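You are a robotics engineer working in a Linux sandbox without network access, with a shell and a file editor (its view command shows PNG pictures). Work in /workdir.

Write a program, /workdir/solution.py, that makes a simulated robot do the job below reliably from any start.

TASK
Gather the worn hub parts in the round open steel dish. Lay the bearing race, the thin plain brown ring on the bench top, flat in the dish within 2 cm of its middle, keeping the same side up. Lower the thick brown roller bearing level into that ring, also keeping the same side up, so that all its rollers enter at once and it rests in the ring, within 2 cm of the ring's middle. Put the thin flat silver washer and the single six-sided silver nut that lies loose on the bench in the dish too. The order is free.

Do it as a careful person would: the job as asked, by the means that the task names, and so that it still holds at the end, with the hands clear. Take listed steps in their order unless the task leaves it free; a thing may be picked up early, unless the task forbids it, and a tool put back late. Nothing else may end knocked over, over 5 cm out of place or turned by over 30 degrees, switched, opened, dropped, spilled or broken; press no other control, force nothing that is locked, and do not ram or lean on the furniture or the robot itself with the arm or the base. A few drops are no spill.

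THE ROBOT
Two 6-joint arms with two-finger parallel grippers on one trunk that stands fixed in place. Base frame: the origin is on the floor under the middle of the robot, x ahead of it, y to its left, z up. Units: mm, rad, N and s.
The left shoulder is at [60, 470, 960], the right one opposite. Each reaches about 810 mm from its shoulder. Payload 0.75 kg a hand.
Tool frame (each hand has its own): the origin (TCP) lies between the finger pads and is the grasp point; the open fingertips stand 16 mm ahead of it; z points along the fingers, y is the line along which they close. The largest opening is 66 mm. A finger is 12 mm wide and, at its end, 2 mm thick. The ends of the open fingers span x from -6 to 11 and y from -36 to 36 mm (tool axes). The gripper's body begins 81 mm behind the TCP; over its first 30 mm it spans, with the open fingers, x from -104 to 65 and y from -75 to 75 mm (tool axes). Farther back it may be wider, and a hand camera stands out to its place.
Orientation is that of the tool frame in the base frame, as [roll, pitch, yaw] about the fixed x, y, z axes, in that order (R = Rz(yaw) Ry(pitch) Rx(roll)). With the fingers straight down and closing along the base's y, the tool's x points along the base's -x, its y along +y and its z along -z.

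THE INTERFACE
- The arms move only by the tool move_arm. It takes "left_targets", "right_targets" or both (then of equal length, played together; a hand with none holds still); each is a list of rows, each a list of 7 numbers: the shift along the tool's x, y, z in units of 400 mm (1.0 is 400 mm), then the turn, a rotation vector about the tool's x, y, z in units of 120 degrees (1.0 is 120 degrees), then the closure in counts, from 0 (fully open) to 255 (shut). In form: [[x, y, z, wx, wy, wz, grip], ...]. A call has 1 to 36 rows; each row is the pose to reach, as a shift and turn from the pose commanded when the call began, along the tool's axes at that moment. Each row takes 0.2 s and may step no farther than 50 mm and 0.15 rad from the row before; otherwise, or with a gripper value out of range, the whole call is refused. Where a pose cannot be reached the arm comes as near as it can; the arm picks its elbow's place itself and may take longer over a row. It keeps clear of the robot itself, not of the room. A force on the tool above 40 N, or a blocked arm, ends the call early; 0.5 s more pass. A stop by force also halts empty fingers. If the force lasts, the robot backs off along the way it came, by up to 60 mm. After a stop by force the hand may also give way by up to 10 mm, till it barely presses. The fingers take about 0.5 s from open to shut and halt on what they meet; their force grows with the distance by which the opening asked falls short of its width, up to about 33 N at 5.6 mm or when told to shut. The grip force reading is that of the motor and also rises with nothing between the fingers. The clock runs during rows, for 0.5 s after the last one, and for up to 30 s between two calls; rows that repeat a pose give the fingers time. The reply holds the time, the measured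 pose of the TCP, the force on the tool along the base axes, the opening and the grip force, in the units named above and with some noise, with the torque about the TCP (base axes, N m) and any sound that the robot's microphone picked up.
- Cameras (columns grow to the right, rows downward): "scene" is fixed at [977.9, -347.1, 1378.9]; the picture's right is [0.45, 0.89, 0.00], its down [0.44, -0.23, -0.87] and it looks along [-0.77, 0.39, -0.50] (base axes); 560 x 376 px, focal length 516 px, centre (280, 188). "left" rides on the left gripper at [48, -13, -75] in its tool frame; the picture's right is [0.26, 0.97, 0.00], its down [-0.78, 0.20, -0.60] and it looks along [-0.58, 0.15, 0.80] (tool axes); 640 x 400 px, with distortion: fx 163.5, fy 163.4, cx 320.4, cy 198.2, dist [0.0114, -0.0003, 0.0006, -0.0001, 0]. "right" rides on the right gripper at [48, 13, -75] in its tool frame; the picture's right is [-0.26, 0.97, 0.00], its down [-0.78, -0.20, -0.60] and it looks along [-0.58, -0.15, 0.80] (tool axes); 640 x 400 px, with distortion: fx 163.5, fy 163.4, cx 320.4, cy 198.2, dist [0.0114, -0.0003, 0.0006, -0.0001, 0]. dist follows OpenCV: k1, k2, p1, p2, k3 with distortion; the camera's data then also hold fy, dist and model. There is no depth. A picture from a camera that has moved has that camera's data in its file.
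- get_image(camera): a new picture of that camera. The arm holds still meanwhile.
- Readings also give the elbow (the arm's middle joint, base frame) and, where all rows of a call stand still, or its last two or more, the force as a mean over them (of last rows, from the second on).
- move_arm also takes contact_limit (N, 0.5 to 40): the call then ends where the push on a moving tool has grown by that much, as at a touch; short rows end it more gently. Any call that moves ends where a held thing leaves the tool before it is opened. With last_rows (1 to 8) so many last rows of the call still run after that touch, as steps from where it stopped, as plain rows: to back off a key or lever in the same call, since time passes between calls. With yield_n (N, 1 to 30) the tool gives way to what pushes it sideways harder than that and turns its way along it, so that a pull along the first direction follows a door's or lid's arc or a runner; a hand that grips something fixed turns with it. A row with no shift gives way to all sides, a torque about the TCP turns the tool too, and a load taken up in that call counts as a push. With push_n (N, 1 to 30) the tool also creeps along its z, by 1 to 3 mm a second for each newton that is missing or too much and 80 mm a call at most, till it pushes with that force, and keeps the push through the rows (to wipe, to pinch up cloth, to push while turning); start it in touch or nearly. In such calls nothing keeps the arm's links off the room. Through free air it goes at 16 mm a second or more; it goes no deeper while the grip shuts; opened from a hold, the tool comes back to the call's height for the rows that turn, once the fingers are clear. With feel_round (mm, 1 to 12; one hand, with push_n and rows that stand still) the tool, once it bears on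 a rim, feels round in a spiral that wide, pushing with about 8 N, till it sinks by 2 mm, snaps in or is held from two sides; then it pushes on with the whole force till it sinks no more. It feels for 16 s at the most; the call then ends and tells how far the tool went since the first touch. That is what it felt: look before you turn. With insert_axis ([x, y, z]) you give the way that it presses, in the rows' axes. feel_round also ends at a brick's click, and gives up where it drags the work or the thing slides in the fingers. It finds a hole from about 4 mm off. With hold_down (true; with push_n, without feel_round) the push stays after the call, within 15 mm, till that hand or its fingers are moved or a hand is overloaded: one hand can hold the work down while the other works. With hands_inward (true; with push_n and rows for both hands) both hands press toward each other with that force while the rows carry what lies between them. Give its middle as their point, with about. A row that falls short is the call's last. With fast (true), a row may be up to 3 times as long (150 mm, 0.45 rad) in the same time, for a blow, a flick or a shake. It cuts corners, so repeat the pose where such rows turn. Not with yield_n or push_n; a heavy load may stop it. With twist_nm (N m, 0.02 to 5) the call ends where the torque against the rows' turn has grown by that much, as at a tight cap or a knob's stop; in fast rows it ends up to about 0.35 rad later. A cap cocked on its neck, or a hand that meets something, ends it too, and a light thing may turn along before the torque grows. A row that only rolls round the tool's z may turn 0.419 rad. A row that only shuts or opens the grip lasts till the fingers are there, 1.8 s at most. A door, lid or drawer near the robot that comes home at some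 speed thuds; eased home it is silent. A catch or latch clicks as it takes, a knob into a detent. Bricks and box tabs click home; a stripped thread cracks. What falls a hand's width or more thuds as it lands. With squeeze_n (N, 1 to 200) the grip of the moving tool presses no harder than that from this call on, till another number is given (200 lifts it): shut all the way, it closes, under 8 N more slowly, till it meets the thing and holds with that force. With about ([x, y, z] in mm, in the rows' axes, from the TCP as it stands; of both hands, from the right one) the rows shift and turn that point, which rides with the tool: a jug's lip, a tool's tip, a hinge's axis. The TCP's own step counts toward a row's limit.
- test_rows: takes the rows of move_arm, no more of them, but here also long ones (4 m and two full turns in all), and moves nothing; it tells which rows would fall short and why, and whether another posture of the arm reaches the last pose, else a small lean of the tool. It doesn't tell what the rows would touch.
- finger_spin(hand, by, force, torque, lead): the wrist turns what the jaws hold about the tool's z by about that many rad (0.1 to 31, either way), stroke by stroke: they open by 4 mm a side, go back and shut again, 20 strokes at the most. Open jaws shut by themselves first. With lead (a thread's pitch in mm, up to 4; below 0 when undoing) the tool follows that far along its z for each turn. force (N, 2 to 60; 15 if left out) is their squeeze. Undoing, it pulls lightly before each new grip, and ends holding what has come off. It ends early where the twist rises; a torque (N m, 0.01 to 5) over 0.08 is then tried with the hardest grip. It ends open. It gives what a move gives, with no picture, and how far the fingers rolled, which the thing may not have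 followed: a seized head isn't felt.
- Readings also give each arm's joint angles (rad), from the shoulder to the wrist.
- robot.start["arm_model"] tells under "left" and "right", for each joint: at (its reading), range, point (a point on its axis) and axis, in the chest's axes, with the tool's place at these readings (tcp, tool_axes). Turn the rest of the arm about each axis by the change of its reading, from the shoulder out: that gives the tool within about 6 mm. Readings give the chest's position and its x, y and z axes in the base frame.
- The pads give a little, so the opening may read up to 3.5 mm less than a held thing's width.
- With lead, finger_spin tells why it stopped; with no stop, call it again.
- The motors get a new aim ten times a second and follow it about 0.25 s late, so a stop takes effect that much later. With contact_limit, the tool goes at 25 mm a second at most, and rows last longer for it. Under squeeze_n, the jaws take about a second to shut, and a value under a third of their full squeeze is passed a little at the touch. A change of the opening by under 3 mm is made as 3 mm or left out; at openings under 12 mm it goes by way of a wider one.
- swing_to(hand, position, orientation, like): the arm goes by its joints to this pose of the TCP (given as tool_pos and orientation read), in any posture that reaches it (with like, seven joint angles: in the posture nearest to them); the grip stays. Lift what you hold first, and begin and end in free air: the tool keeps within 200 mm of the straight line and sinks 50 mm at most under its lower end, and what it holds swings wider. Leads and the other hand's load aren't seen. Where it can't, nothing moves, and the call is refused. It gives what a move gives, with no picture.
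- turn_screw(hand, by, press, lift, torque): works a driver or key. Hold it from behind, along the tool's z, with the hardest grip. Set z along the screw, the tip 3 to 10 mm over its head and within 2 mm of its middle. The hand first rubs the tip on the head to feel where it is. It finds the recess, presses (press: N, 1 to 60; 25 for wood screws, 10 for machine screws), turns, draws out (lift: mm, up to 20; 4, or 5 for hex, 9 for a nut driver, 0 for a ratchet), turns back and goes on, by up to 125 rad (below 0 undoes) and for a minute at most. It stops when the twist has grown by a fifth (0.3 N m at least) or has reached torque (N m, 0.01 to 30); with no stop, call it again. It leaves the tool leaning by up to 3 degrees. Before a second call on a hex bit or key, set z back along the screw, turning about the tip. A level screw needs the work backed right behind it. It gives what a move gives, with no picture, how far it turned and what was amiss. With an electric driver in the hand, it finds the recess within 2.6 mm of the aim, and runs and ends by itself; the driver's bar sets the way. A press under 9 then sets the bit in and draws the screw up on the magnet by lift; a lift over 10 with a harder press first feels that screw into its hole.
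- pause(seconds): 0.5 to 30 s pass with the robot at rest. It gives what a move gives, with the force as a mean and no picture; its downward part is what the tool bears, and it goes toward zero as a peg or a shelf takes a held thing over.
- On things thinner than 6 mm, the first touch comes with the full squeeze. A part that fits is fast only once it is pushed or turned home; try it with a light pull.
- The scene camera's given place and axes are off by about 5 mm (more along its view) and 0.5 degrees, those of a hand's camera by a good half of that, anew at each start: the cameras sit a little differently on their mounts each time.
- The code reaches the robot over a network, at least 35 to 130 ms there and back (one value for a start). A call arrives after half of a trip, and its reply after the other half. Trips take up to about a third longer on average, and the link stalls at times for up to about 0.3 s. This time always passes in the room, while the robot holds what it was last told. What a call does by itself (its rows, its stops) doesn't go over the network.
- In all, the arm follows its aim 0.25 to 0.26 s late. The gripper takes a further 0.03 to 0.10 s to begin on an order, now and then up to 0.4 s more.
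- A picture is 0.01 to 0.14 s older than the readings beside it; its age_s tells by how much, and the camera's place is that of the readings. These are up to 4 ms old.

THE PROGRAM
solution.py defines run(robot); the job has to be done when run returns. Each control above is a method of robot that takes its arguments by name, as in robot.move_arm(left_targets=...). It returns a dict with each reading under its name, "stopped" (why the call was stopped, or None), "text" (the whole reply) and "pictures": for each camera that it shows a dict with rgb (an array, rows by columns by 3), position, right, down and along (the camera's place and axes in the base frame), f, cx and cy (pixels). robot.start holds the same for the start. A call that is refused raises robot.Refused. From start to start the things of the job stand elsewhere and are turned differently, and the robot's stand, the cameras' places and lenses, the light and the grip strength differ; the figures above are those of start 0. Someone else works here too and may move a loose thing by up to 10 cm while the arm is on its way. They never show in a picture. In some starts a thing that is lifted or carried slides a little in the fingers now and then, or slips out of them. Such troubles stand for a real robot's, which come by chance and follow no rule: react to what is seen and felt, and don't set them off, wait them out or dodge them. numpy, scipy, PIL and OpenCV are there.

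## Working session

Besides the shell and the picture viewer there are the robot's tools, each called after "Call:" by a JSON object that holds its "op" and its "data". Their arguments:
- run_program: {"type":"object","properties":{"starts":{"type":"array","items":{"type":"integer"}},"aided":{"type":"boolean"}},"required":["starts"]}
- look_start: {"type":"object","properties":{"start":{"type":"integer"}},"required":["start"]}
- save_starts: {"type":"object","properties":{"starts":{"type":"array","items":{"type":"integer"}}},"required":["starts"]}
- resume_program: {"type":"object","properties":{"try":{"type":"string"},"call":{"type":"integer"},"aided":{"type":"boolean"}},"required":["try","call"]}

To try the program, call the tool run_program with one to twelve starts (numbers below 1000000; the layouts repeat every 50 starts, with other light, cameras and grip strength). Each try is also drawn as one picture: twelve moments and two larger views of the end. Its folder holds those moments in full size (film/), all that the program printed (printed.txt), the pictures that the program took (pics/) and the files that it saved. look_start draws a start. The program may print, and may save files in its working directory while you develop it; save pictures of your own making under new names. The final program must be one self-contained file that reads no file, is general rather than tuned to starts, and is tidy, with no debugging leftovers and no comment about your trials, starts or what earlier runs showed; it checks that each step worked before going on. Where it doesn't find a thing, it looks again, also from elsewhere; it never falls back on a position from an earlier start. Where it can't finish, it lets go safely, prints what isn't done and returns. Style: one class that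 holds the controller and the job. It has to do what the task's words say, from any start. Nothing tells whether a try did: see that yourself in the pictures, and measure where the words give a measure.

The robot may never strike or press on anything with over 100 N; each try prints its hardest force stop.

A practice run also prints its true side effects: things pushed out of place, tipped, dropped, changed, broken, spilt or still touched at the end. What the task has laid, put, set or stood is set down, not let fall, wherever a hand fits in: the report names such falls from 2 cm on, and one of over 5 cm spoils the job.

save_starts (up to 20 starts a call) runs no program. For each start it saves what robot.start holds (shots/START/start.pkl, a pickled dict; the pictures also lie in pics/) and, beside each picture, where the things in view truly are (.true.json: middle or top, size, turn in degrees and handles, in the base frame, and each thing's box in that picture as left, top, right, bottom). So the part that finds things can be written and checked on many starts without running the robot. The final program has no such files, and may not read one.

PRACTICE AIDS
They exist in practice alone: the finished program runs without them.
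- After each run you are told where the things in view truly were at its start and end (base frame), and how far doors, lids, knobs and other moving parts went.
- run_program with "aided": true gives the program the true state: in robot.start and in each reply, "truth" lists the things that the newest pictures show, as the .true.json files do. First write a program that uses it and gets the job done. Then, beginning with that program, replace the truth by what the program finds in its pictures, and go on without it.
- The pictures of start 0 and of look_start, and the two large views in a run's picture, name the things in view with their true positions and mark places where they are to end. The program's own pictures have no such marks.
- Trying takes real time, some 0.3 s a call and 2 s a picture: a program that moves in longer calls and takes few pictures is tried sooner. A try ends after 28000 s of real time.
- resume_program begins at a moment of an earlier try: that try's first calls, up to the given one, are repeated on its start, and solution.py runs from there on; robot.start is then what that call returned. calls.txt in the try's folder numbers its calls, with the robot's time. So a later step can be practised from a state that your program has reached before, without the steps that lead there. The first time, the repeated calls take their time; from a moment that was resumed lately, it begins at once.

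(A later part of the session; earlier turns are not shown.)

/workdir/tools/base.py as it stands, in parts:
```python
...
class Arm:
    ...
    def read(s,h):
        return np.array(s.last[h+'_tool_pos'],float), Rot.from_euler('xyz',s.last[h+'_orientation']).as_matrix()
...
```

```bash
cd /workdir && sed -n 820,1200p core.py; cat devlog.py inject.py probe.py
```

```text
            for other in list(filter(self.inside, ORDER)):
                self.poses[other] = Pose(self.poses[other].p + pose.p - last.p, self.poses[other].R)
        if score > (FAINT if closely else CLEAR):
            self.poses[name] = pose
        if not self.inside(name):
            self.set_down.discard(name)
        return score > FAINT

    def track_all(self, views, target):
        """Bring all known things up to date; True if the target is seen."""
        seen = {name: self.track(name, views, closely=name == target != "dish")
                for name in THINGS if name in self.poses}
        return seen.get(target, False)

    def measure_grip(self, name, view, grip):
        """The grip as the hand's camera shows it; the part is then masked out of the view."""
        thing, tool = THINGS[name], self.pose(view.camera)
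        R = tool.R @ grip.R.T
        part = Pose(tool.p - R @ grip.p, R)
        if name not in SMALL:
            steps = np.arange(-10.5, 11, 1.5)
            shifts = np.stack(np.meshgrid(steps, [-1.5, 0, 1.5], steps), -1).reshape(-1, 3)
            tops = part.p + R[:, 2] * thing.height + shifts @ R.T
            options = []
            for roll in (-0.1, 0, 0.1):
                for pitch in np.arange(-4, 5) * 0.12:
                    tilt = R @ turn([roll, pitch, 0])
                    penalty = 0.008 * np.linalg.norm(shifts, axis=1) + 0.2 * np.hypot(roll, pitch)
                    options.append((tilt, tops - tilt[:, 2] * thing.height, penalty))
            score, seen = refine(thing, [view], best_pose(thing, [view], options)[1], loose=True)
            log("grip", name, score, R.T @ (seen.p - part.p), np.degrees(turn_of(R.T @ seen.R)))
            if score > CLEAR:
                part = seen
        view.mask &= ~outline(view, thing, part, [0, thing.height], 1.5)
        return Pose(part.R.T @ (tool.p - part.p), part.R.T @ tool.R)

    def scene_view(self):
        view = self.snap("scene")
        view.p, view.R = self.keys[0].p, self.keys[0].R
        return view

    def view_of(self, point, skew):
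        """Look at a point of the bench from above and a little aside, with the nearer hand."""
        hand = min(HANDS, key=lambda h: apart(point, self.arms[h].shoulder) - 120 * (h == self.active))
        way = (point - self.arms[hand].shoulder)[:2]
        lean = np.interp(np.linalg.norm(way), (450, 750), (0.05, 0.6))
        R = leaning(np.arctan2(way[1], way[0]) + skew, lean)
        self.travel(hand, Pose(np.r_[point[:2] - 110 * R[:2, 2] - 25 * way / np.linalg.norm(way), 1040], R))
        return self.look(hand)

    def hunt(self, name, around=None):
        """Look for a lost thing: round where it was, in the dish, then all over the bench."""
        self.poses.pop(name, None)
        self.set_down.discard(name)
        grounds = (BENCH, FLOOR) if "dish" in self.poses else (BENCH,)
        stations = [] if around is None else [around]
        stations += [self.poses["dish"].p] if "dish" in self.poses else []
        stations += [np.array([x, y, BENCH]) for y in (-60, -320, 180) for x in (330.0, 540.0)]
        best = CLEAR - 0.1, None
        for point in stations:
            views = [self.view_of(point, skew) for skew in (0.4, -0.4)]
            self.track_all(views, None)
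            for tumbled in (False, name != "dish"):
                finds = [self.find(name, views, point, 140, ground, tumbled) for ground in grounds]
                best = max([best] + finds, key=lambda found: found[0])
                if best[0] > SURE:
                    break
            if best[0] > SURE:
                break
        if best[1] is not None:
            self.poses[name] = best[1]
        return name in self.poses

    # ---- planning ----

    def goals(self, name, among=ORDER):
        """Poses in the dish where the part may be set down among the others, each with a cost."""
        if name == "bearing":
            return [(Pose(self.poses["race"].p + UP * SEAT, LEVEL), 0.0)]
        others = {n: self.poses[n].p for n in among if n != name and self.inside(n)}
        places, costs = places_in_dish(name, np.r_[self.poses["dish"].p[:2], FLOOR], others)
        return [(Pose(places[k], LEVEL), costs[k]) for k in np.argsort(costs)]

    def spare_goals(self, name):
        """Places on the bench that parts were taken from, the better the nearer to both hands."""
        others = {n: pose for n, pose in self.poses.items() if n != name}
        return [(Pose(p, LEVEL), abs(p[1]) / 20) for p in self.free_places
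                if clearance(p + circle(12) * THINGS[name].radius, others) > 12]

    def stance(self, hand, name, goals, grip, opening, rise):
        """The cheapest way for a hand with this grip to have the part at one of the goals."""
        arm, best = self.arms[hand], SimpleNamespace(cost=np.inf)
        points = hand_points(hand, THINGS[name].held[0], opening)
        others = {n: pose for n, pose in self.poses.items() if n != name}
        if goals and self.in_race(name, goals[0][0].p):
            del others["race"]
        for goal, extra in goals:
            toward = np.arctan2(*(goal.p - arm.shoulder)[1::-1])
            for skew in SKEWS:
                cost = extra + 2.5 * skew ** 2 + 1.5 * np.arccos(-grip.R[2, 2])
                if cost >= best.cost:
                    break
                p, R = holding(goal, toward + skew, grip)
                cost += max(strain(arm, p, R), strain(arm, p + UP * rise, R))
                cost += sum(6 for q, S in self.failed_stances
                            if apart(p, q) < 20 and np.linalg.norm(turn_of(R.T @ S)) < 0.3)
                if cost < best.cost:
                    gap = clearance(p + points @ R.T, others)
                    cost += (max(0, 9 - gap) / 2) ** 2 + TOO_TIGHT * (gap < 1.5)
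                if cost < best.cost:
                    best = SimpleNamespace(cost=cost, hand=hand, goal=goal, grip=grip,
                                           heading=toward + skew, tool=Pose(p, R))
        return best

    def lying(self, name):
        """A part's pose for gripping, which is upright also for a nut on its side."""
        p, R = self.poses[name]
        if slope_of(self.poses[name]) > 60:
            return Pose(p + R[:, 2] * THINGS[name].height / 2 - UP * THINGS[name].radius, LEVEL)
        return Pose(p, R)

    def plan(self, name, goals):
        """The cheapest pair of stances, at the part and at a goal, with its cost."""
        thing, best = THINGS[name], (np.inf, None, None)
        rise = 44 if self.inside(name) else 30
        for hand in HANDS:
            for side in thing.sides:
                grips = [grip_on(thing, lean, side) for lean in LEANS]
                picks = [self.stance(hand, name, [(self.lying(name), 0)], grip, thing.opening, rise)
                         for grip in grips]
                if min(pick.cost for pick in picks) == np.inf:
                    continue
                puts = [self.stance(hand, name, goals, grip, thing.release, 40) for grip in grips]
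                for lean, pick in zip(LEANS, picks):
                    for other_lean, put in zip(LEANS, puts):
                        cost = pick.cost + put.cost
                        if name == "washer":
                            cost += 4 * abs(lean - other_lean) + 8 * lean ** 2
                        if cost < best[0] and (name == "washer" or lean == other_lean):
                            best = cost, pick, put
        log("plan", name, best[0], best[1] and (best[1].hand, np.degrees(np.arccos([-best[1].grip.R[2, 2], -best[2].grip.R[2, 2]])), "%.1f %.1f" % (best[1].cost, best[2].cost)))
        return best

    # ---- handling ----

    def within_reach(self, hand, pose):
        """The pose, drawn in toward the shoulder as far as the arm needs."""
        arm = self.arms[hand]
        wrist = pose.p - arm.hand_length * pose.R[:, 2] - arm.shoulder
        out, room = np.hypot(*wrist[:2]), np.sqrt(max(580 ** 2 - wrist[2] ** 2, 200 ** 2))
        return Pose(pose.p - np.r_[wrist[:2], 0] * max(0, 1 - room / out), pose.R)

    def travel(self, hand, pose):
        """Take an empty hand to a pose above everything, with the other one out of the way."""
        if self.active not in (None, hand):
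            self.park(self.active)
        self.active = hand
        for _ in range(3):
            if self.follow(hand, [self.within_reach(hand, pose)], step=25.0):
                return

    def back_off(self, hand):
        """Draw the hand up and back from the work, and open it."""
        p, R = self.pose(hand)
        up = np.r_[p[:2], max(p[2], min(p[2] + 36, CARRY + 16))]
        away = self.within_reach(hand, Pose(up + UP * 14 - 60 * R[:, 2], R))
        if not self.follow(hand, [(up, R), away], step=12.0):
            self.follow(hand, [away], step=12.0)
        self.set_fingers(hand, OPEN)

    def bear_down(self, hand, lowest, step=3.0):
        """Lower the hand step by step until it no longer sinks, or is down to the given height."""
        p, R = self.pose(hand)
        while p[2] > lowest:
            self.follow(hand, [(p - UP * step, R)], free=False)
            height = self.pose(hand).p[2]
            if height > p[2] - 0.4 * step:
                break
            p = np.r_[p[:2], height]

    def let_go(self, hand, opening):
        """Open the fingers, first lowering whatever is still between them until it bears."""
        if self.arms[hand].closure == 255 and self.width(hand) > 1.5:
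            self.bear_down(hand, BENCH + 18, step=7.0)
        self.set_fingers(hand, max(opening, self.width(hand) + 5))

    def holds(self, hand, name):
        least, most = THINGS[name].held
        return self.arms[hand].closure == 255 and least < self.width(hand) < most

    def undisturbed(self, before):
        return all(apart(self.poses[name].p, p) < 8 and self.poses[name].R[:, 2] @ R[:, 2] > 0.99
                   for name, (p, R) in before.items())

    def pick(self, name, stance):
        """Close in on a part, looking at it twice, and grip it; True if it is held."""
        thing, hand, before = THINGS[name], stance.hand, dict(self.poses)
        p, R = stance.tool
        self.travel(hand, Pose(np.r_[p[:2], max(p[2] + 30, CARRY)] - 60 * R[:, 2], R))
        for close in (False, True):
            if close:
                self.settle(hand, p + UP * 28, R, across=2.5, upright=5)
            seen = self.track_all([self.look(hand)], name)
            if not seen or not self.undisturbed(before):
                if close:
                    self.back_off(hand)
                if not seen:
                    self.hunt(name, around=self.poses[name].p)
                return False
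            p, R = holding(self.lying(name), stance.heading, stance.grip)
        self.set_fingers(hand, thing.opening)
        above = p + UP * 4 * (name == "washer")
        self.follow(hand, [(above, R)], step=8.0)
        if self.pose(hand).p[2] < above[2] + 7:
            self.settle(hand, above, R, across=1.6, upright=1.3 if name == "bearing" else 1.8)
            if name == "washer":
                self.follow(hand, [(p - UP * 4, R)], step=3.0, free=False)
            self.set_fingers(hand, 0)
            log("closed", self.width(hand), self.reply[hand + "_grip_force"], self.pose(hand).p - p)
            if self.holds(hand, name):
                return True
            self.set_fingers(hand, thing.opening)
        self.failed_stances.append(Pose(p, R))
        self.back_off(hand)
        self.hunt(name, around=self.poses[name].p)
        return False

    def carry(self, hand, stance):
        """Lift the held part and bring it over its goal, making sure of its height before the rim."""
        (p, R), (end, end_R) = self.pose(hand), stance.tool
        top = end[2] - stance.goal.p[2] + CARRY
        low, over = np.r_[p[:2], max(p[2], top - CARRY + BENCH + 30)], np.r_[end[:2], top]
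        near_dish = apart(np.linspace(p, over, 40), self.poses["dish"].p) < 170
        share = np.argmax(np.r_[near_dish, True]) / 40
        between = Pose(np.r_[(p + share * (over - p))[:2], top], R @ turn(share * turn_of(R.T @ end_R)))
        if self.follow(hand, [(low, R), between] if share > 0.1 else [between], step=15.0):
            self.settle(hand, *between, across=8, upright=4, tries=2)
            if self.width(hand) > 0.5:
                self.follow(hand, [(over, end_R)], step=15.0)

    def lower(self, name, stance, come_what_may):
        """From over its goal, look, aim and lower the held part; True once it stands there."""
        hand, to_dish = stance.hand, stance.goal.p[2] > BENCH + 5
        for close in (False, True):
            if not self.holds(hand, name):
                return False
            view, before = self.look(hand), dict(self.poses)
            stance.grip = self.measure_grip(name, view, stance.grip)
            if to_dish and name == "bearing":
                seen = self.track_all([view], "race")
                stance.goal = self.goals(name)[0][0]
            else:
                seen = self.track_all([view], "dish") or self.track("dish", [view, self.scene_view()])
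            p, R = holding(stance.goal, stance.heading, stance.grip)
            ready = self.undisturbed(before) and strain(self.arms[hand], p, R) < np.inf
            if not (come_what_may or ready and (seen or close or not to_dish)):
                return False
            if not close:
                self.settle(hand, p + UP * (CARRY - stance.goal.p[2]), R, across=3.5, upright=8)
                self.settle(hand, p + UP * (15 if name == "bearing" else 8), R, across=1.6, upright=3.5)
        if name == "bearing":
            self.settle(hand, p + UP * 11, R, across=0.9, upright=2.5)
        elif apart(self.pose(hand).p, p) > 2.5:
            self.settle(hand, np.r_[p[:2], self.pose(hand).p[2]], R, across=1.6, upright=3.5)
        self.follow(hand, [(p - UP * 2.5, R)], step=4.0, free=False)
        log("before", self.pose(hand).p - p)
        self.bear_down(hand, p[2] - 6)
        log("down", self.pose(hand).p - p)
        return self.holds(hand, name) and (come_what_may or self.pose(hand).p[2] < p[2] + 6.5)

    def put(self, name, stance):
        """Set the held part down at its goal, or else on the bench; False if it is lost."""
        thing, hand = THINGS[name], stance.hand
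        for attempt in range(6):
            self.carry(hand, stance)
            if self.lower(name, stance, come_what_may=attempt == 5):
                self.set_fingers(hand, max(thing.release, self.width(hand) + 5))
                self.poses[name] = Pose(np.r_[stance.goal.p[:2], min(stance.goal.p[2], FLOOR)], LEVEL)
                return True
            if not self.holds(hand, name):
                break
            again = self.stance(hand, name, self.goals(name), stance.grip, thing.release, 40)
            if again.cost > TOO_TIGHT or attempt > 2:
                again = self.stance(hand, name, self.spare_goals(name), stance.grip, thing.release, 40)
            stance = again if again.cost < np.inf else stance
        self.let_go(hand, thing.release)
        return False

    def confirm(self, name, hand):
        """Whether a part is seen where it was set down; the bearing's seat takes two views."""
        views = [self.look(hand)]
        if name != "bearing" and self.track_all(views, name):
            return True
        for skew in (0.4, -0.4):
            views.append(self.view_of(self.poses[name].p, skew))
            if self.track_all(views, name):
                return True
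        return False

    def move(self, name, aside):
        """One try at taking a part to its place, or aside to where it can be gripped anew."""
        cost, pick, put = self.plan(name, [] if aside else self.goals(name))
        if cost > TOO_TIGHT and not aside and self.lies_well(name):
            self.set_down.add(name)
            return
        if cost > TOO_TIGHT:
            relay = self.plan(name, self.spare_goals(name))
            if relay[0] < cost - 30 and apart(relay[2].goal.p, self.poses[name].p) > 30:
                cost, pick, put = relay
        if pick is None or not self.pick(name, pick):
            return
        if not self.inside(name):
            self.free_places.append(np.r_[self.poses[name].p[:2], BENCH])
        del self.poses[name]
        self.set_down.discard(name)
        placed = self.put(name, put)
        last = self.pose(pick.hand).p
        self.back_off(pick.hand)
        found = placed and self.confirm(name, pick.hand) or self.hunt(name, around=last)
        if placed and found and self.inside(name):
            self.set_down.add(name)

    def seated(self):
        pose = self.poses.get("bearing")
        return (pose is not None and self.in_race("bearing", pose.p)
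                and slope_of(pose) < 6 and pose.p[2] < FLOOR + SEAT + 4)

    def lies_well(self, name):
        """Whether a part lies as it should; a small one also has to leave room for the race."""
        if not self.inside(name):
            return False
        pose = self.poses[name]
        if name == "race":
            middle, most = (self.poses["bearing"].p, 18.5) if self.seated() else (pose.p, 16.0)
            return slope_of(pose) < 4 and apart(middle, self.poses["dish"].p) < most
        if name == "bearing":
            return self.seated() and self.lies_well("race")
        so_far = SMALL[:SMALL.index(name) + 1]
        return self.inside("race") or any(cost < 7 for _, cost in self.goals("race", so_far))

    def missing(self):
        return [name for name in ORDER if not (name in self.set_down and self.lies_well(name))]

    def gather(self):
        views = self.survey()
        for name in THINGS:
            score, pose = self.find(name, views, WORK_MIDDLE, WORK_REACH, BENCH)
            if score > CLEAR:
                self.poses[name] = pose
        tries = Counter()
        while "dish" in self.poses or self.hunt("dish"):
            missing = self.missing()
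            due = [name for name in missing
                   if tries[name] < 12 and (name != "bearing" or "race" not in missing)]
            if not due:
                break
            name = due[0]
            tries[name] += 1
            aside = name == "race" and self.inside("bearing")
            log("=====", "bearing" if aside else name, tries[name], aside)
            if name in self.poses:
                self.move("bearing" if aside else name, aside)
            elif not self.hunt(name):
                tries[name] += 5

    def run(self):
        try:
            self.gather()
        except self.robot.Refused as refusal:
            print("The robot refused a move:", refusal)
            if self.active:
                self.let_go(self.active, 0)
                self.back_off(self.active)
        if self.active:
            self.park(self.active)
        missing = self.missing()
        print("Not in place: " + ", ".join(missing) if missing else "All parts are in the dish.")


import pickle, time
np.set_printoptions(precision=1, suppress=True, linewidth=200)
VIEWS = []; CUR = ['']
def slim(v):
    return {k: x for k, x in vars(v).items() if k not in ('grain', 'valid', 'detail', 'field')}
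def truth(robot_reply, name):
    for t in robot_reply.get('truth', []):
        if t['name'] == name: return np.array(t['centre'])
class Spy:
    def __init__(s, robot): s.r = robot; s.start = robot.start; s.Refused = robot.Refused; s.truth = {t['name']: t for t in robot.start.get('truth', [])}; s.n = 0
    def __getattr__(s, name):
        def call(**kw):
            r = getattr(s.r, name)(**kw); s.n += 1
            for t in r.get('truth', []): s.truth[t['name']] = t
            if r['stopped']: print('   STOP', s.n, name, r['stopped'])
            for k in r:
                if 'sound' in k or 'heard' in k: print('   SOUND', s.n, k, r[k])
            return r
        return call
_snap = Gatherer.snap
def snap(self, camera):
    v = _snap(self, camera); v.call = self.robot.n; v.mounts = {h: self.arms[h].mount for h in HANDS}; v.poses = {k: tuple(x) for k, x in self.poses.items()}; v.tag = ' '.join([f.name for f in __import__('traceback').extract_stack() if f.name in ('survey', 'pick', 'put', 'hunt', 'move', 'confirm')][-1:] + [CUR[0]]); v.truth = {k: dict(t) for k, t in self.robot.truth.items()}; VIEWS.append(v)
    if len(VIEWS) > 9: VIEWS[-3] = SimpleNamespace(**slim(VIEWS[-3]))
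    return v
Gatherer.snap = snap
def _report(self, hand, what, p1, R1):
    p, R = self.pose(hand); arm = self.arms[hand]
    print('  %3d t%.0f' % (self.robot.n, self.reply['time_s']), hand[0], what, p1, 'err', p - p1, np.degrees(turn_of(R @ R1.T)), 'el %.2f' % self.angles(hand)[2], 'F', np.round(self.reply[hand + '_wrist_force']).astype(int), 'w', self.width(hand), self.reply[hand + '_grip_force'])
_follow = Gatherer.follow
def follow(self, hand, poses, *a, **kw):
    r = _follow(self, hand, poses, *a, **kw); _report(self, hand, 'to', *poses[-1]); return r
Gatherer.follow = follow
_nudge = Gatherer.nudge
def nudge(self, hand, p, R, *a, **kw):
    r = _nudge(self, hand, p, R, *a, **kw); _report(self, hand, 'nu', p, R); return r
Gatherer.nudge = nudge
_look = Gatherer.look
def look(self, hand, *a, **kw):
    t = time.process_time(); v = _look(self, hand, *a, **kw); arm = self.arms[hand]
    print('  %3d look' % self.robot.n, hand[0], 'sup', v.support, 'shift', arm.shift, 'twist', np.degrees(turn_of(arm.twist)), 'cpu %.1f' % (time.process_time() - t)); return v
Gatherer.look = look
DRIVES = []
_drive = Gatherer.drive
def drive(self, hand, path, free=True, **kw):
    arm = self.arms[hand]; rec = dict(hand=hand, start=self.angles(hand), aim0=arm.aim.copy(), path=np.array(path), free=free, closure=arm.closure, part=CUR[0], width=self.width(hand), n=self.robot.n)
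    r = _drive(self, hand, path, free, **kw)
    rec.update(done=r, now=self.angles(hand), aim1=arm.aim.copy(), played=PLAYED[0]); DRIVES.append(rec); ARMS.update(self.arms); return r
Gatherer.drive = drive
PLAYED = [None]; ARMS = {}
_play = Gatherer.play
def play(self, hand, aims, **kw):
    r = _play(self, hand, aims, **kw); PLAYED[0] = self.arms[hand].aim.copy(); return r
Gatherer.play = play
def dump():
    pickle.dump((DRIVES, {h: {k: v for k, v in vars(a).items() if k != 'fixes'} for h, a in ARMS.items()}), open('drives.pkl', 'wb'))
    pickle.dump([slim(v) for v in VIEWS], open('views.pkl', 'wb'))

def log(*a):
    if a[0] == '=====': CUR[0] = a[1]
    print('      ', *[('%.2f' % x if isinstance(x, (float, np.floating)) else x) for x in a])
def run(robot):
    import builtins, traceback; out = open('out.txt', 'w'); _p = builtins.print; builtins.print = lambda *a, **k: _p(*a, file=out, flush=True)
    g = Gatherer(Spy(robot))
    try:
        g.run()
    except Exception:
        _p(traceback.format_exc()); print(traceback.format_exc())
    finally:
        dump(); builtins.print = _p; _p(open('out.txt').read().splitlines()[-1])

FULL = dict(dish='parts dish', race='worn bearing race', bearing='used outer wheel bearing', washer='flat washer', nut='large hex nut')
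_hunt = Gatherer.hunt
def hunt(self, name, around=None):
    r = _hunt(self, name, around); t = self.robot.truth.get(FULL[name], {})
    print('   HUNT', name, self.poses[name].p if r else None, '%.0f' % slope_of(self.poses[name]) if r else '', 'TRUE', t.get('centre'), t.get('tilt'), t.get('foot_top_z')); return r
Gatherer.hunt = hunt


_carry = Gatherer.carry
_rng = np.random.default_rng()
DROPS = Counter(washer=1, nut=1, race=1, bearing=1)
def carry(self, hand, stance):
    name = CUR[0]
    if DROPS[name] > 0 and stance.goal.p[2] > BENCH + 5 and self.holds(hand, name):
        DROPS[name] -= 1
        p = self.pose(hand).p; d = (p - stance.tool.p) * [1, 1, 0]; n = np.linalg.norm(d)
        off = d / (n + 1e-6) * min(n, _rng.uniform(0, 85)) + np.r_[_rng.normal(0, 3, 2), 0]
        _carry(self, hand, SimpleNamespace(tool=Pose(stance.tool.p + off, stance.tool.R), goal=stance.goal))
        print('   INJECT', name, off, 'from dish', apart(stance.goal.p + off, self.poses['dish'].p))
        self.set_fingers(hand, self.width(hand) + 9); self.set_fingers(hand, 0)
        return False
    return _carry(self, hand, stance)
Gatherer.carry = carry


def probe(g, what):
    if CUR[0] != 'bearing': return
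    r = g.robot.get_image(camera=g.active)
    t = g.robot.truth; b, c = t[FULL['bearing']], t[FULL['race']]
    print('   PROBE', what, 'bearing', b['centre'], 'tilt', b['tilt'], b.get('foot_top_z'), 'race', c['centre'], c['tilt'], 'hand', g.pose(g.active).p)
_bd = Gatherer.bear_down
def bear_down(self, hand, lowest, step=3.0):
    probe(self, 'before'); _bd(self, hand, lowest, step); probe(self, 'pressed')
Gatherer.bear_down = bear_down
_bo = Gatherer.back_off
def back_off(self, hand):
    probe(self, 'opened'); _bo(self, hand); probe(self, 'away')
Gatherer.back_off = back_off
```

```bash
cd /workdir && cp core.py tools/core_v6.py && cat core.py devlog.py inject.py > solution.py && python3 -c "import ast;ast.parse(open('solution.py').read())" && cat tools/ev.py | head -60 && cat tools/lg.sh
```

```text
import sys,glob,pickle,numpy as np,re
NAMES=dict(dish='parts dish',race='worn bearing race',bearing='used outer wheel bearing',washer='flat washer',nut='large hex nut')
for run in sorted(sum([glob.glob('/workdir/runs/%s*'%a) for a in sys.argv[1:]],[])):
    try: V=pickle.load(open(run+'/views.pkl','rb'))
    except Exception: print(run,'no views'); continue
    out=open(run+'/out.txt').read()
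    t=V[-1]['truth']; s=''
    if t:
        d=np.array(t[NAMES['dish']]['centre']); r=np.array(t[NAMES['race']]['centre'])
        for n in list(NAMES)[1:]:
            c=np.array(t[NAMES[n]]['centre'])
            s+=' %s d%.0f r%.0f z%.0f t%s |'%(n,np.linalg.norm((c-d)[:2]),np.linalg.norm((c-r)[:2]),c[2],t[NAMES[n]]['tilt'])
    print(run.split('/')[-1],s,''.join(m[0] for m in re.findall(r'===== (\w+)',out)),'slips',out.count('left the tool'),'stops',out.count('STOP')-out.count('left the tool'),'hunts',sum('hunt' in v['tag'] for v in V)//2,out.splitlines()[-1][:30])
#!/bin/bash
# lg.sh RUN : compact log, finds of the current target only
awk '/=====/{cur=$2} /look/{next} /find/{ if($2!=cur && !($3>10 && $4>0.5)) next } {print}' /workdir/runs/$1/out.txt | sed 's/ \[\[.*//; s/  */ /g' | tail -n +9
```

Call:
{"op": "run_program", "data": {"starts": [151,152,153,156,157,158], "aided": true}}

```text
start 151: the program ran to its end; ended at 613 s after 299 calls; force stops 0; side effects: old race tipped; old race doesn't lie flat; picture: runs/025_start151/film.png
truly, at the start (base frame, mm): worn bearing race middle [498.0, 2.0, 907.0], turned 44.0 degrees; dish top [519.0, -144.0, 914.0], turned -175.0 degrees; used outer wheel bearing middle [471.0, -275.0, 908.0], turned -37.0 degrees; flat washer middle [384.0, -27.0, 901.0], turned -93.0 degrees; parts dish middle [519.0, -144.0, 921.0], turned -175.0 degrees; large hex nut middle [370.0, -200.0, 905.0], turned -90.0 degrees; red shop rag middle [430.0, 529.0, 903.0], its own corners [[311.0, 644.0, 901.0], [316.0, 417.0, 901.0], [549.0, 418.0, 901.0], [550.0, 644.0, 901.0]], 97% lying open; grease brush middle [398.0, 363.0, 904.0], turned -89.0 degrees; hub dust cap middle [610.0, 530.0, 920.0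], turned -90.0 degrees; hub dust cap middle [630.0, 620.0, 920.0], turned -90.0 degrees
truly, at the end (base frame, mm): worn bearing race middle [518.0, -53.0, 930.0], turned 22.0 degrees; dish top [520.0, -144.0, 914.0], turned -177.0 degrees; used outer wheel bearing middle [474.0, -274.0, 908.0], turned -37.0 degrees; parts dish middle [520.0, -144.0, 921.0], turned -177.0 degrees; grease brush middle [398.0, 363.0, 904.0], turned -89.0 degrees; red shop rag middle [430.0, 529.0, 903.0], its own corners [[311.0, 644.0, 901.0], [316.0, 417.0, 901.0], [549.0, 418.0, 901.0], [550.0, 644.0, 901.0]], 97% lying open; hand ratchet drive square middle [550.0, 310.0, 921.0], turned to -0.0 degrees (shut 0.0, open 360.0); hand ratchet reverse lever middle [546.0, 281.0, 919.0], turned to -30.0 degrees (shut -30.0, open 30.0); hand ratchet middle [550.0, 218.0, 910.0], turned -90.0 degrees; hub dust cap middle [610.0, 530.0, 920.0], turned -90.0 degrees; short socket middle [641.0, -496.0, 918.0], turned -103.0 degrees; short socket middle [633.0, -524.0, 918.0], turned -105.0 degrees; short socket middle [625.0, -550.0, 918.0], turned -109.0 degrees; cordless ratchet drive square middle [680.0, 350.0, 931.0], turned to 0.0 degrees (shut 0.0, open 360.0); short socket middle [604.0, -616.0, 917.0], turned -107.0 degrees; cordless ratchet reverse lever middle [676.0, 319.0, 929.0], turned to -30.0 degrees (shut -30.0, open 30.0)
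truly, parts that move: hand ratchet reverse lever turns from -30 (shut) to 30 (open) degrees: -30 at the start, -30 to -30 on the way, -30 at the end; hand ratchet drive square turns from 0 (shut) to 360 (open) degrees: -0 at the start, -0 to -0 on the way, -0 at the end; cordless ratchet trigger slides from 0 (shut) to 4 (open) mm: -0 at the start, -0 to -0 on the way, -0 at the end; cordless ratchet reverse lever turns from -30 (shut) to 30 (open) degrees: -30 at the start, -30 to -30 on the way, -30 at the end; cordless ratchet drive square turns from 0 (shut) to 360 (open) degrees: 0 at the start, 0 to 0 on the way, 0 at the end
Not in place: race, bearing

start 152: the program ran to its end; ended at 632 s after 317 calls; force stops 0; side effects: old race tipped; old race doesn't lie flat; picture: runs/025_start152/film.png
truly, at the start (base frame, mm): worn bearing race middle [306.0, -47.0, 907.0], turned -133.0 degrees; dish top [470.0, -67.0, 914.0], turned -98.0 degrees; used outer wheel bearing middle [368.0, -375.0, 908.0], turned 6.0 degrees; flat washer middle [272.0, -154.0, 901.0], turned 35.0 degrees; parts dish middle [470.0, -67.0, 921.0], turned -98.0 degrees; large hex nut middle [320.0, -200.0, 905.0], turned -90.0 degrees; red shop rag middle [380.0, 529.0, 903.0], its own corners [[261.0, 644.0, 901.0], [266.0, 417.0, 901.0], [499.0, 418.0, 901.0], [500.0, 644.0, 901.0]], 97% lying open; grease brush middle [348.0, 363.0, 904.0], turned -89.0 degrees; hub dust cap middle [560.0, 530.0, 920.0], turned -90.0 degrees; hand ratchet drive square middle [500.0, 310.0, 921.0], turned to -0.0 degrees (shut 0.0, open 360.0); hand ratchet reverse lever middle [496.0, 281.0, 919.0], turned to -30.0 degrees (shut -30.0, open 30.0); hub dust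 cap middle [580.0, 620.0, 920.0], turned -90.0 degrees; cordless ratchet drive square middle [630.0, 350.0, 931.0], turned to 0.0 degrees (shut 0.0, open 360.0); hand ratchet middle [500.0, 218.0, 910.0], turned -90.0 degrees; short socket middle [591.0, -496.0, 918.0], turned -103.0 degrees; cordless ratchet middle [630.0, 239.0, 921.0], turned 100.0 degrees
truly, at the end (base frame, mm): worn bearing race middle [389.0, -33.0, 931.0], turned -141.0 degrees; dish top [470.0, -67.0, 914.0], turned -98.0 degrees; used outer wheel bearing middle [372.0, -374.0, 908.0], turned 6.0 degrees; flat washer middle [438.0, -98.0, 915.0], turned 29.0 degrees; parts dish middle [470.0, -67.0, 921.0], turned -98.0 degrees; grease brush middle [348.0, 363.0, 904.0], turned -89.0 degrees; red shop rag middle [380.0, 529.0, 903.0], its own corners [[261.0, 644.0, 901.0], [266.0, 417.0, 901.0], [499.0, 418.0, 901.0], [500.0, 644.0, 901.0]], 97% lying open; hand ratchet drive square middle [500.0, 310.0, 921.0], turned to -0.0 degrees (shut 0.0, open 360.0); hand ratchet reverse lever middle [496.0, 281.0, 919.0], turned to -30.0 degrees (shut -30.0, open 30.0); hand ratchet middle [500.0, 218.0, 910.0], turned -90.0 degrees; short socket middle [591.0, -496.0, 918.0], turned -103.0 degrees; short socket middle [583.0, -524.0, 918.0], turned -105.0 degrees; cordless ratchet drive square middle [630.0, 350.0, 931.0], turned to 0.0 degrees (shut 0.0, open 360.0); cordless ratchet reverse lever middle [626.0, 319.0, 929.0], turned to -30.0 degrees (shut -30.0, open 30.0); short socket middle [568.0, -574.0, 918.0], turned -35.0 degrees; socket tray middle [604.0, -518.0, 919.0], turned -105.0 degrees
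truly, parts that move: hand ratchet drive square turns from 0 (shut) to 360 (open) degrees: -0 at the start, -0 to -0 on the way, -0 at the end; hand ratchet reverse lever turns from -30 (shut) to 30 (open) degrees: -30 at the start, -30 to -30 on the way, -30 at the end; cordless ratchet drive square turns from 0 (shut) to 360 (open) degrees: 0 at the start, 0 to 0 on the way, 0 at the end; cordless ratchet trigger slides from 0 (shut) to 4 (open) mm: -0 at the start, -0 to -0 on the way, -0 at the end; cordless ratchet reverse lever turns from -30 (shut) to 30 (open) degrees: -30 at the start, -30 to -30 on the way, -30 at the end; universal joint head turns from -28 (shut) to 28 (open) degrees: 13 at the start, 13 to 13 on the way, 13 at the end
Not in place: race, bearing

start 153: the program ran to its end; ended at 408 s after 197 calls; force stops 0; side effects: old race tipped; old race doesn't lie flat; picture: runs/025_start153/film.png
truly, at the start (base frame, mm): worn bearing race middle [414.0, 53.0, 907.0], turned 3.0 degrees; dish top [478.0, -98.0, 914.0], turned 17.0 degrees; used outer wheel bearing middle [378.0, -250.0, 908.0], turned 122.0 degrees; flat washer middle [279.0, -129.0, 901.0], turned 150.0 degrees; parts dish middle [478.0, -98.0, 921.0], turned 17.0 degrees; large hex nut middle [320.0, -150.0, 905.0], turned -90.0 degrees; grease brush middle [348.0, 413.0, 904.0], turned -89.0 degrees; red shop rag middle [380.0, 579.0, 903.0], its own corners [[261.0, 694.0, 901.0], [266.0, 467.0, 901.0], [499.0, 468.0, 901.0], [500.0, 694.0, 901.0]], 97% lying open; hand ratchet drive square middle [500.0, 360.0, 921.0], turned to -0.0 degrees (shut 0.0, open 360.0); hand ratchet reverse lever middle [496.0, 331.0, 919.0], turned to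 -30.0 degrees (shut -30.0, open 30.0); hub dust cap middle [560.0, 580.0, 920.0], turned -90.0 degrees; cordless ratchet drive square middle [630.0, 400.0, 931.0], turned to 0.0 degrees (shut 0.0, open 360.0); hand ratchet middle [500.0, 268.0, 910.0], turned -90.0 degrees; cordless ratchet reverse lever middle [626.0, 369.0, 929.0], turned to -30.0 degrees (shut -30.0, open 30.0); hub dust cap middle [580.0, 670.0, 920.0], turned -90.0 degrees; cordless ratchet middle [630.0, 289.0, 921.0], turned 100.0 degrees
truly, at the end (base frame, mm): worn bearing race middle [441.0, -19.0, 931.0], turned 7.0 degrees; dish top [478.0, -98.0, 914.0], turned 17.0 degrees; used outer wheel bearing middle [378.0, -250.0, 908.0], turned 122.0 degrees; parts dish middle [478.0, -98.0, 921.0], turned 17.0 degrees; grease brush middle [348.0, 413.0, 904.0], turned -89.0 degrees; hand ratchet drive square middle [500.0, 360.0, 921.0], turned to -0.0 degrees (shut 0.0, open 360.0); red shop rag middle [380.0, 579.0, 903.0], its own corners [[261.0, 694.0, 901.0], [266.0, 467.0, 901.0], [499.0, 468.0, 901.0], [500.0, 694.0, 901.0]], 97% lying open; hand ratchet middle [500.0, 268.0, 910.0], turned -90.0 degrees; short socket middle [583.0, -474.0, 918.0], turned -105.0 degrees; short socket middle [575.0, -500.0, 918.0], turned -109.0 degrees; short socket middle [591.0, -446.0, 918.0], turned -103.0 degrees; short socket middle [568.0, -524.0, 918.0], turned -35.0 degrees; hub dust cap middle [560.0, 580.0, 920.0], turned -90.0 degrees; socket tray middle [604.0, -468.0, 919.0], turned -105.0 degrees; cordless ratchet reverse lever middle [626.0, 369.0, 929.0], turned to -30.0 degrees (shut -30.0, open 30.0); cordless ratchet drive square middle [630.0, 400.0, 931.0], turned to 0.0 degrees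 (shut 0.0, open 360.0)
truly, parts that move: hand ratchet drive square turns from 0 (shut) to 360 (open) degrees: -0 at the start, -0 to -0 on the way, -0 at the end; hand ratchet reverse lever turns from -30 (shut) to 30 (open) degrees: -30 at the start, -30 to -30 on the way, -30 at the end; cordless ratchet drive square turns from 0 (shut) to 360 (open) degrees: 0 at the start, 0 to 0 on the way, 0 at the end; cordless ratchet reverse lever turns from -30 (shut) to 30 (open) degrees: -30 at the start, -30 to -30 on the way, -30 at the end; cordless ratchet trigger slides from 0 (shut) to 4 (open) mm: -0 at the start, -0 to -0 on the way, -0 at the end
Not in place: race, bearing

start 156: the program ran to its end; ended at 334 s after 173 calls; force stops 0; side effects: none; picture: runs/025_start156/film.png
truly, at the start (base frame, mm): worn bearing race middle [436.0, 7.0, 907.0], turned 79.0 degrees; dish top [488.0, -136.0, 914.0], turned -162.0 degrees; used outer wheel bearing middle [461.0, -410.0, 908.0], turned -106.0 degrees; flat washer middle [320.0, -74.0, 901.0], turned -48.0 degrees; parts dish middle [488.0, -136.0, 921.0], turned -162.0 degrees; large hex nut middle [370.0, -200.0, 905.0], turned -90.0 degrees; red shop rag middle [430.0, 529.0, 903.0], its own corners [[311.0, 644.0, 901.0], [316.0, 417.0, 901.0], [549.0, 418.0, 901.0], [550.0, 644.0, 901.0]], 97% lying open; grease brush middle [398.0, 363.0, 904.0], turned -89.0 degrees; hub dust cap middle [610.0, 530.0, 920.0], turned -90.0 degrees; hand ratchet drive square middle [550.0, 310.0, 921.0], turned to -0.0 degrees (shut 0.0, open 360.0); hand ratchet reverse lever middle [546.0, 281.0, 919.0], turned to -30.0 degrees (shut -30.0, open 30.0); hub dust cap middle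 [630.0, 620.0, 920.0], turned -90.0 degrees; cordless ratchet drive square middle [680.0, 350.0, 931.0], turned to 0.0 degrees (shut 0.0, open 360.0); hand ratchet middle [550.0, 218.0, 910.0], turned -90.0 degrees; cordless ratchet middle [680.0, 239.0, 921.0], turned 100.0 degrees; cordless ratchet trigger middle [680.0, 190.0, 946.0], slid to -0.0 (shut 0.0, open 4.0)
truly, at the end (base frame, mm): worn bearing race middle [487.0, -125.0, 921.0], turned 73.0 degrees; dish top [488.0, -136.0, 914.0], turned -162.0 degrees; used outer wheel bearing middle [504.0, -159.0, 933.0], turned -98.0 degrees; parts dish middle [488.0, -136.0, 921.0], turned -162.0 degrees; large hex nut middle [536.0, -123.0, 919.0], turned -124.0 degrees; grease brush middle [398.0, 363.0, 904.0], turned -89.0 degrees; red shop rag middle [430.0, 529.0, 903.0], its own corners [[311.0, 644.0, 901.0], [316.0, 417.0, 901.0], [549.0, 418.0, 901.0], [550.0, 644.0, 901.0]], 97% lying open; hand ratchet drive square middle [550.0, 310.0, 921.0], turned to -0.0 degrees (shut 0.0, open 360.0); hand ratchet reverse lever middle [546.0, 281.0, 919.0], turned to -30.0 degrees (shut -30.0, open 30.0); hand ratchet middle [550.0, 218.0, 910.0], turned -90.0 degrees; hub dust cap middle [610.0, 530.0, 920.0], turned -90.0 degrees; short socket middle [641.0, -496.0, 918.0], turned -103.0 degrees; short socket middle [633.0, -524.0, 918.0], turned -105.0 degrees; short socket middle [610.0, -595.0, 917.0], turned -139.0 degrees; cordless ratchet drive square middle [680.0, 350.0, 931.0], turned to 0.0 degrees (shut 0.0, open 360.0); socket tray middle [654.0, -518.0, 919.0], turned -105.0 degrees
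truly, parts that move: hand ratchet drive square turns from 0 (shut) to 360 (open) degrees: -0 at the start, -0 to -0 on the way, -0 at the end; hand ratchet reverse lever turns from -30 (shut) to 30 (open) degrees: -30 at the start, -30 to -30 on the way, -30 at the end; cordless ratchet drive square turns from 0 (shut) to 360 (open) degrees: 0 at the start, 0 to 0 on the way, 0 at the end; cordless ratchet trigger slides from 0 (shut) to 4 (open) mm: -0 at the start, -0 to -0 on the way, -0 at the end; cordless ratchet reverse lever turns from -30 (shut) to 30 (open) degrees: -30 at the start, -30 to -30 on the way, -30 at the end
Not in place: bearing

start 157: the program ran to its end; ended at 390 s after 217 calls; force stops 0; side effects: none; picture: runs/025_start157/film.png
truly, at the start (base frame, mm): worn bearing race middle [359.0, 43.0, 907.0], turned 1.0 degrees; dish top [460.0, -80.0, 914.0], turned -90.0 degrees; used outer wheel bearing middle [331.0, -320.0, 908.0], turned 83.0 degrees; flat washer middle [287.0, -108.0, 901.0], turned 148.0 degrees; parts dish middle [460.0, -80.0, 921.0], turned -90.0 degrees; large hex nut middle [320.0, -150.0, 905.0], turned -90.0 degrees; grease brush middle [349.0, 413.0, 904.0], turned -89.0 degrees; red shop rag middle [380.0, 579.0, 903.0], its own corners [[261.0, 694.0, 901.0], [266.0, 467.0, 901.0], [499.0, 468.0, 901.0], [500.0, 694.0, 901.0]], 97% lying open; hand ratchet drive square middle [500.0, 360.0, 921.0], turned to -0.0 degrees (shut 0.0, open 360.0); hub dust cap middle [560.0, 580.0, 920.0], turned -90.0 degrees; cordless ratchet drive square middle [630.0, 400.0, 931.0], turned to 0.0 degrees (shut 0.0, open 360.0); hand ratchet middle [500.0, 268.0, 910.0], turned -90.0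 degrees; hub dust cap middle [580.0, 670.0, 920.0], turned -90.0 degrees; cordless ratchet middle [630.0, 289.0, 921.0], turned 100.0 degrees; cordless ratchet trigger middle [630.0, 240.0, 946.0], slid to -0.0 (shut 0.0, open 4.0); short socket middle [591.0, -446.0, 918.0], turned -103.0 degrees
truly, at the end (base frame, mm): worn bearing race middle [457.0, -73.0, 921.0], turned -18.0 degrees; dish top [460.0, -80.0, 914.0], turned -89.0 degrees; used outer wheel bearing middle [455.0, -75.0, 930.0], turned 96.0 degrees; parts dish middle [460.0, -80.0, 921.0], turned -89.0 degrees; grease brush middle [349.0, 413.0, 904.0], turned -89.0 degrees; hand ratchet drive square middle [500.0, 360.0, 921.0], turned to -0.0 degrees (shut 0.0, open 360.0); red shop rag middle [380.0, 579.0, 903.0], its own corners [[261.0, 694.0, 901.0], [266.0, 467.0, 901.0], [499.0, 468.0, 901.0], [500.0, 694.0, 901.0]], 97% lying open; hand ratchet middle [500.0, 268.0, 910.0], turned -90.0 degrees; short socket middle [583.0, -474.0, 918.0], turned -105.0 degrees; short socket middle [574.0, -500.0, 918.0], turned -109.0 degrees; short socket middle [591.0, -446.0, 918.0], turned -103.0 degrees; hub dust cap middle [560.0, 580.0, 920.0], turned -90.0 degrees; socket tray middle [604.0, -468.0, 919.0], turned -105.0 degrees; cordless ratchet reverse lever middle [626.0, 369.0, 929.0], turned to -30.0 degrees (shut -30.0, open 30.0); cordless ratchet drive square middle [630.0, 400.0, 931.0], turned to 0.0 degrees (shut 0.0, open 360.0); deep socket middle [618.0, -492.0, 935.0], turned -85.0 degrees
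truly, parts that move: hand ratchet drive square turns from 0 (shut) to 360 (open) degrees: -0 at the start, -0 to -0 on the way, -0 at the end; cordless ratchet drive square turns from 0 (shut) to 360 (open) degrees: 0 at the start, 0 to 0 on the way, 0 at the end; cordless ratchet trigger slides from 0 (shut) to 4 (open) mm: -0 at the start, -0 to -0 on the way, -0 at the end; hand ratchet reverse lever turns from -30 (shut) to 30 (open) degrees: -30 at the start, -30 to -30 on the way, -30 at the end; cordless ratchet reverse lever turns from -30 (shut) to 30 (open) degrees: -30 at the start, -30 to -30 on the way, -30 at the end
Not in place: bearing

start 158: the program ran to its end; ended at 259 s after 158 calls; force stops 0; side effects: large hex nut was let fall 4 cm into its place; picture: runs/025_start158/film.png
truly, at the start (base frame, mm): worn bearing race middle [336.0, 223.0, 907.0], turned -2.0 degrees; dish top [460.0, 120.0, 914.0], turned -90.0 degrees; used outer wheel bearing middle [434.0, -30.0, 908.0], turned -54.0 degrees; flat washer middle [271.0, 134.0, 901.0], turned 102.0 degrees; parts dish middle [460.0, 120.0, 921.0], turned -90.0 degrees; large hex nut middle [320.0, 50.0, 905.0], turned -90.0 degrees; short socket middle [543.0, -406.0, 917.0], turned -111.0 degrees; short socket middle [549.0, -386.0, 917.0], turned -131.0 degrees; short socket middle [554.0, -366.0, 917.0], turned -107.0 degrees; short socket middle [560.0, -345.0, 917.0], turned -139.0 degrees; short socket middle [568.0, -324.0, 918.0], turned -35.0 degrees; hand ratchet middle [500.0, 468.0, 910.0], turned -90.0 degrees; short socket middle [575.0, -300.0, 918.0], turned -109.0 degrees; small drive adapter middle [637.0, -495.0, 917.0], turned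 -64.0 degrees; large drive adapter middle [643.0, -474.0, 922.0], turned -62.0 degrees; battery pack middle [630.0, 349.0, 921.0], turned 97.0 degrees
truly, at the end (base frame, mm): worn bearing race middle [472.0, 113.0, 921.0], turned 2.0 degrees; dish top [460.0, 120.0, 914.0], turned -90.0 degrees; used outer wheel bearing middle [472.0, 113.0, 927.0], turned -42.0 degrees; flat washer middle [438.0, 157.0, 915.0], turned 106.0 degrees; parts dish middle [460.0, 120.0, 921.0], turned -90.0 degrees; large hex nut middle [414.0, 117.0, 919.0], turned -36.0 degrees; hand ratchet middle [500.0, 468.0, 910.0], turned -90.0 degrees; short socket middle [543.0, -406.0, 917.0], turned -111.0 degrees; short socket middle [549.0, -386.0, 917.0], turned -131.0 degrees; short socket middle [554.0, -366.0, 917.0], turned -107.0 degrees; short socket middle [560.0, -345.0, 917.0], turned -139.0 degrees; short socket middle [568.0, -324.0, 918.0], turned -35.0 degrees; short socket middle [575.0, -300.0, 918.0], turned -109.0 degrees; cordless ratchet trigger middle [630.0, 440.0, 946.0], slid to -0.0 (shut 0.0, open 4.0); short socket middle [583.0, -274.0, 918.0], turned -105.0 degrees; battery pack middle [630.0, 349.0, 921.0], turned 97.0 degrees
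truly, parts that move: cordless ratchet trigger slides from 0 (shut) to 4 (open) mm: -0 at the start, -0 to -0 on the way, -0 at the end
All parts are in the dish.
```

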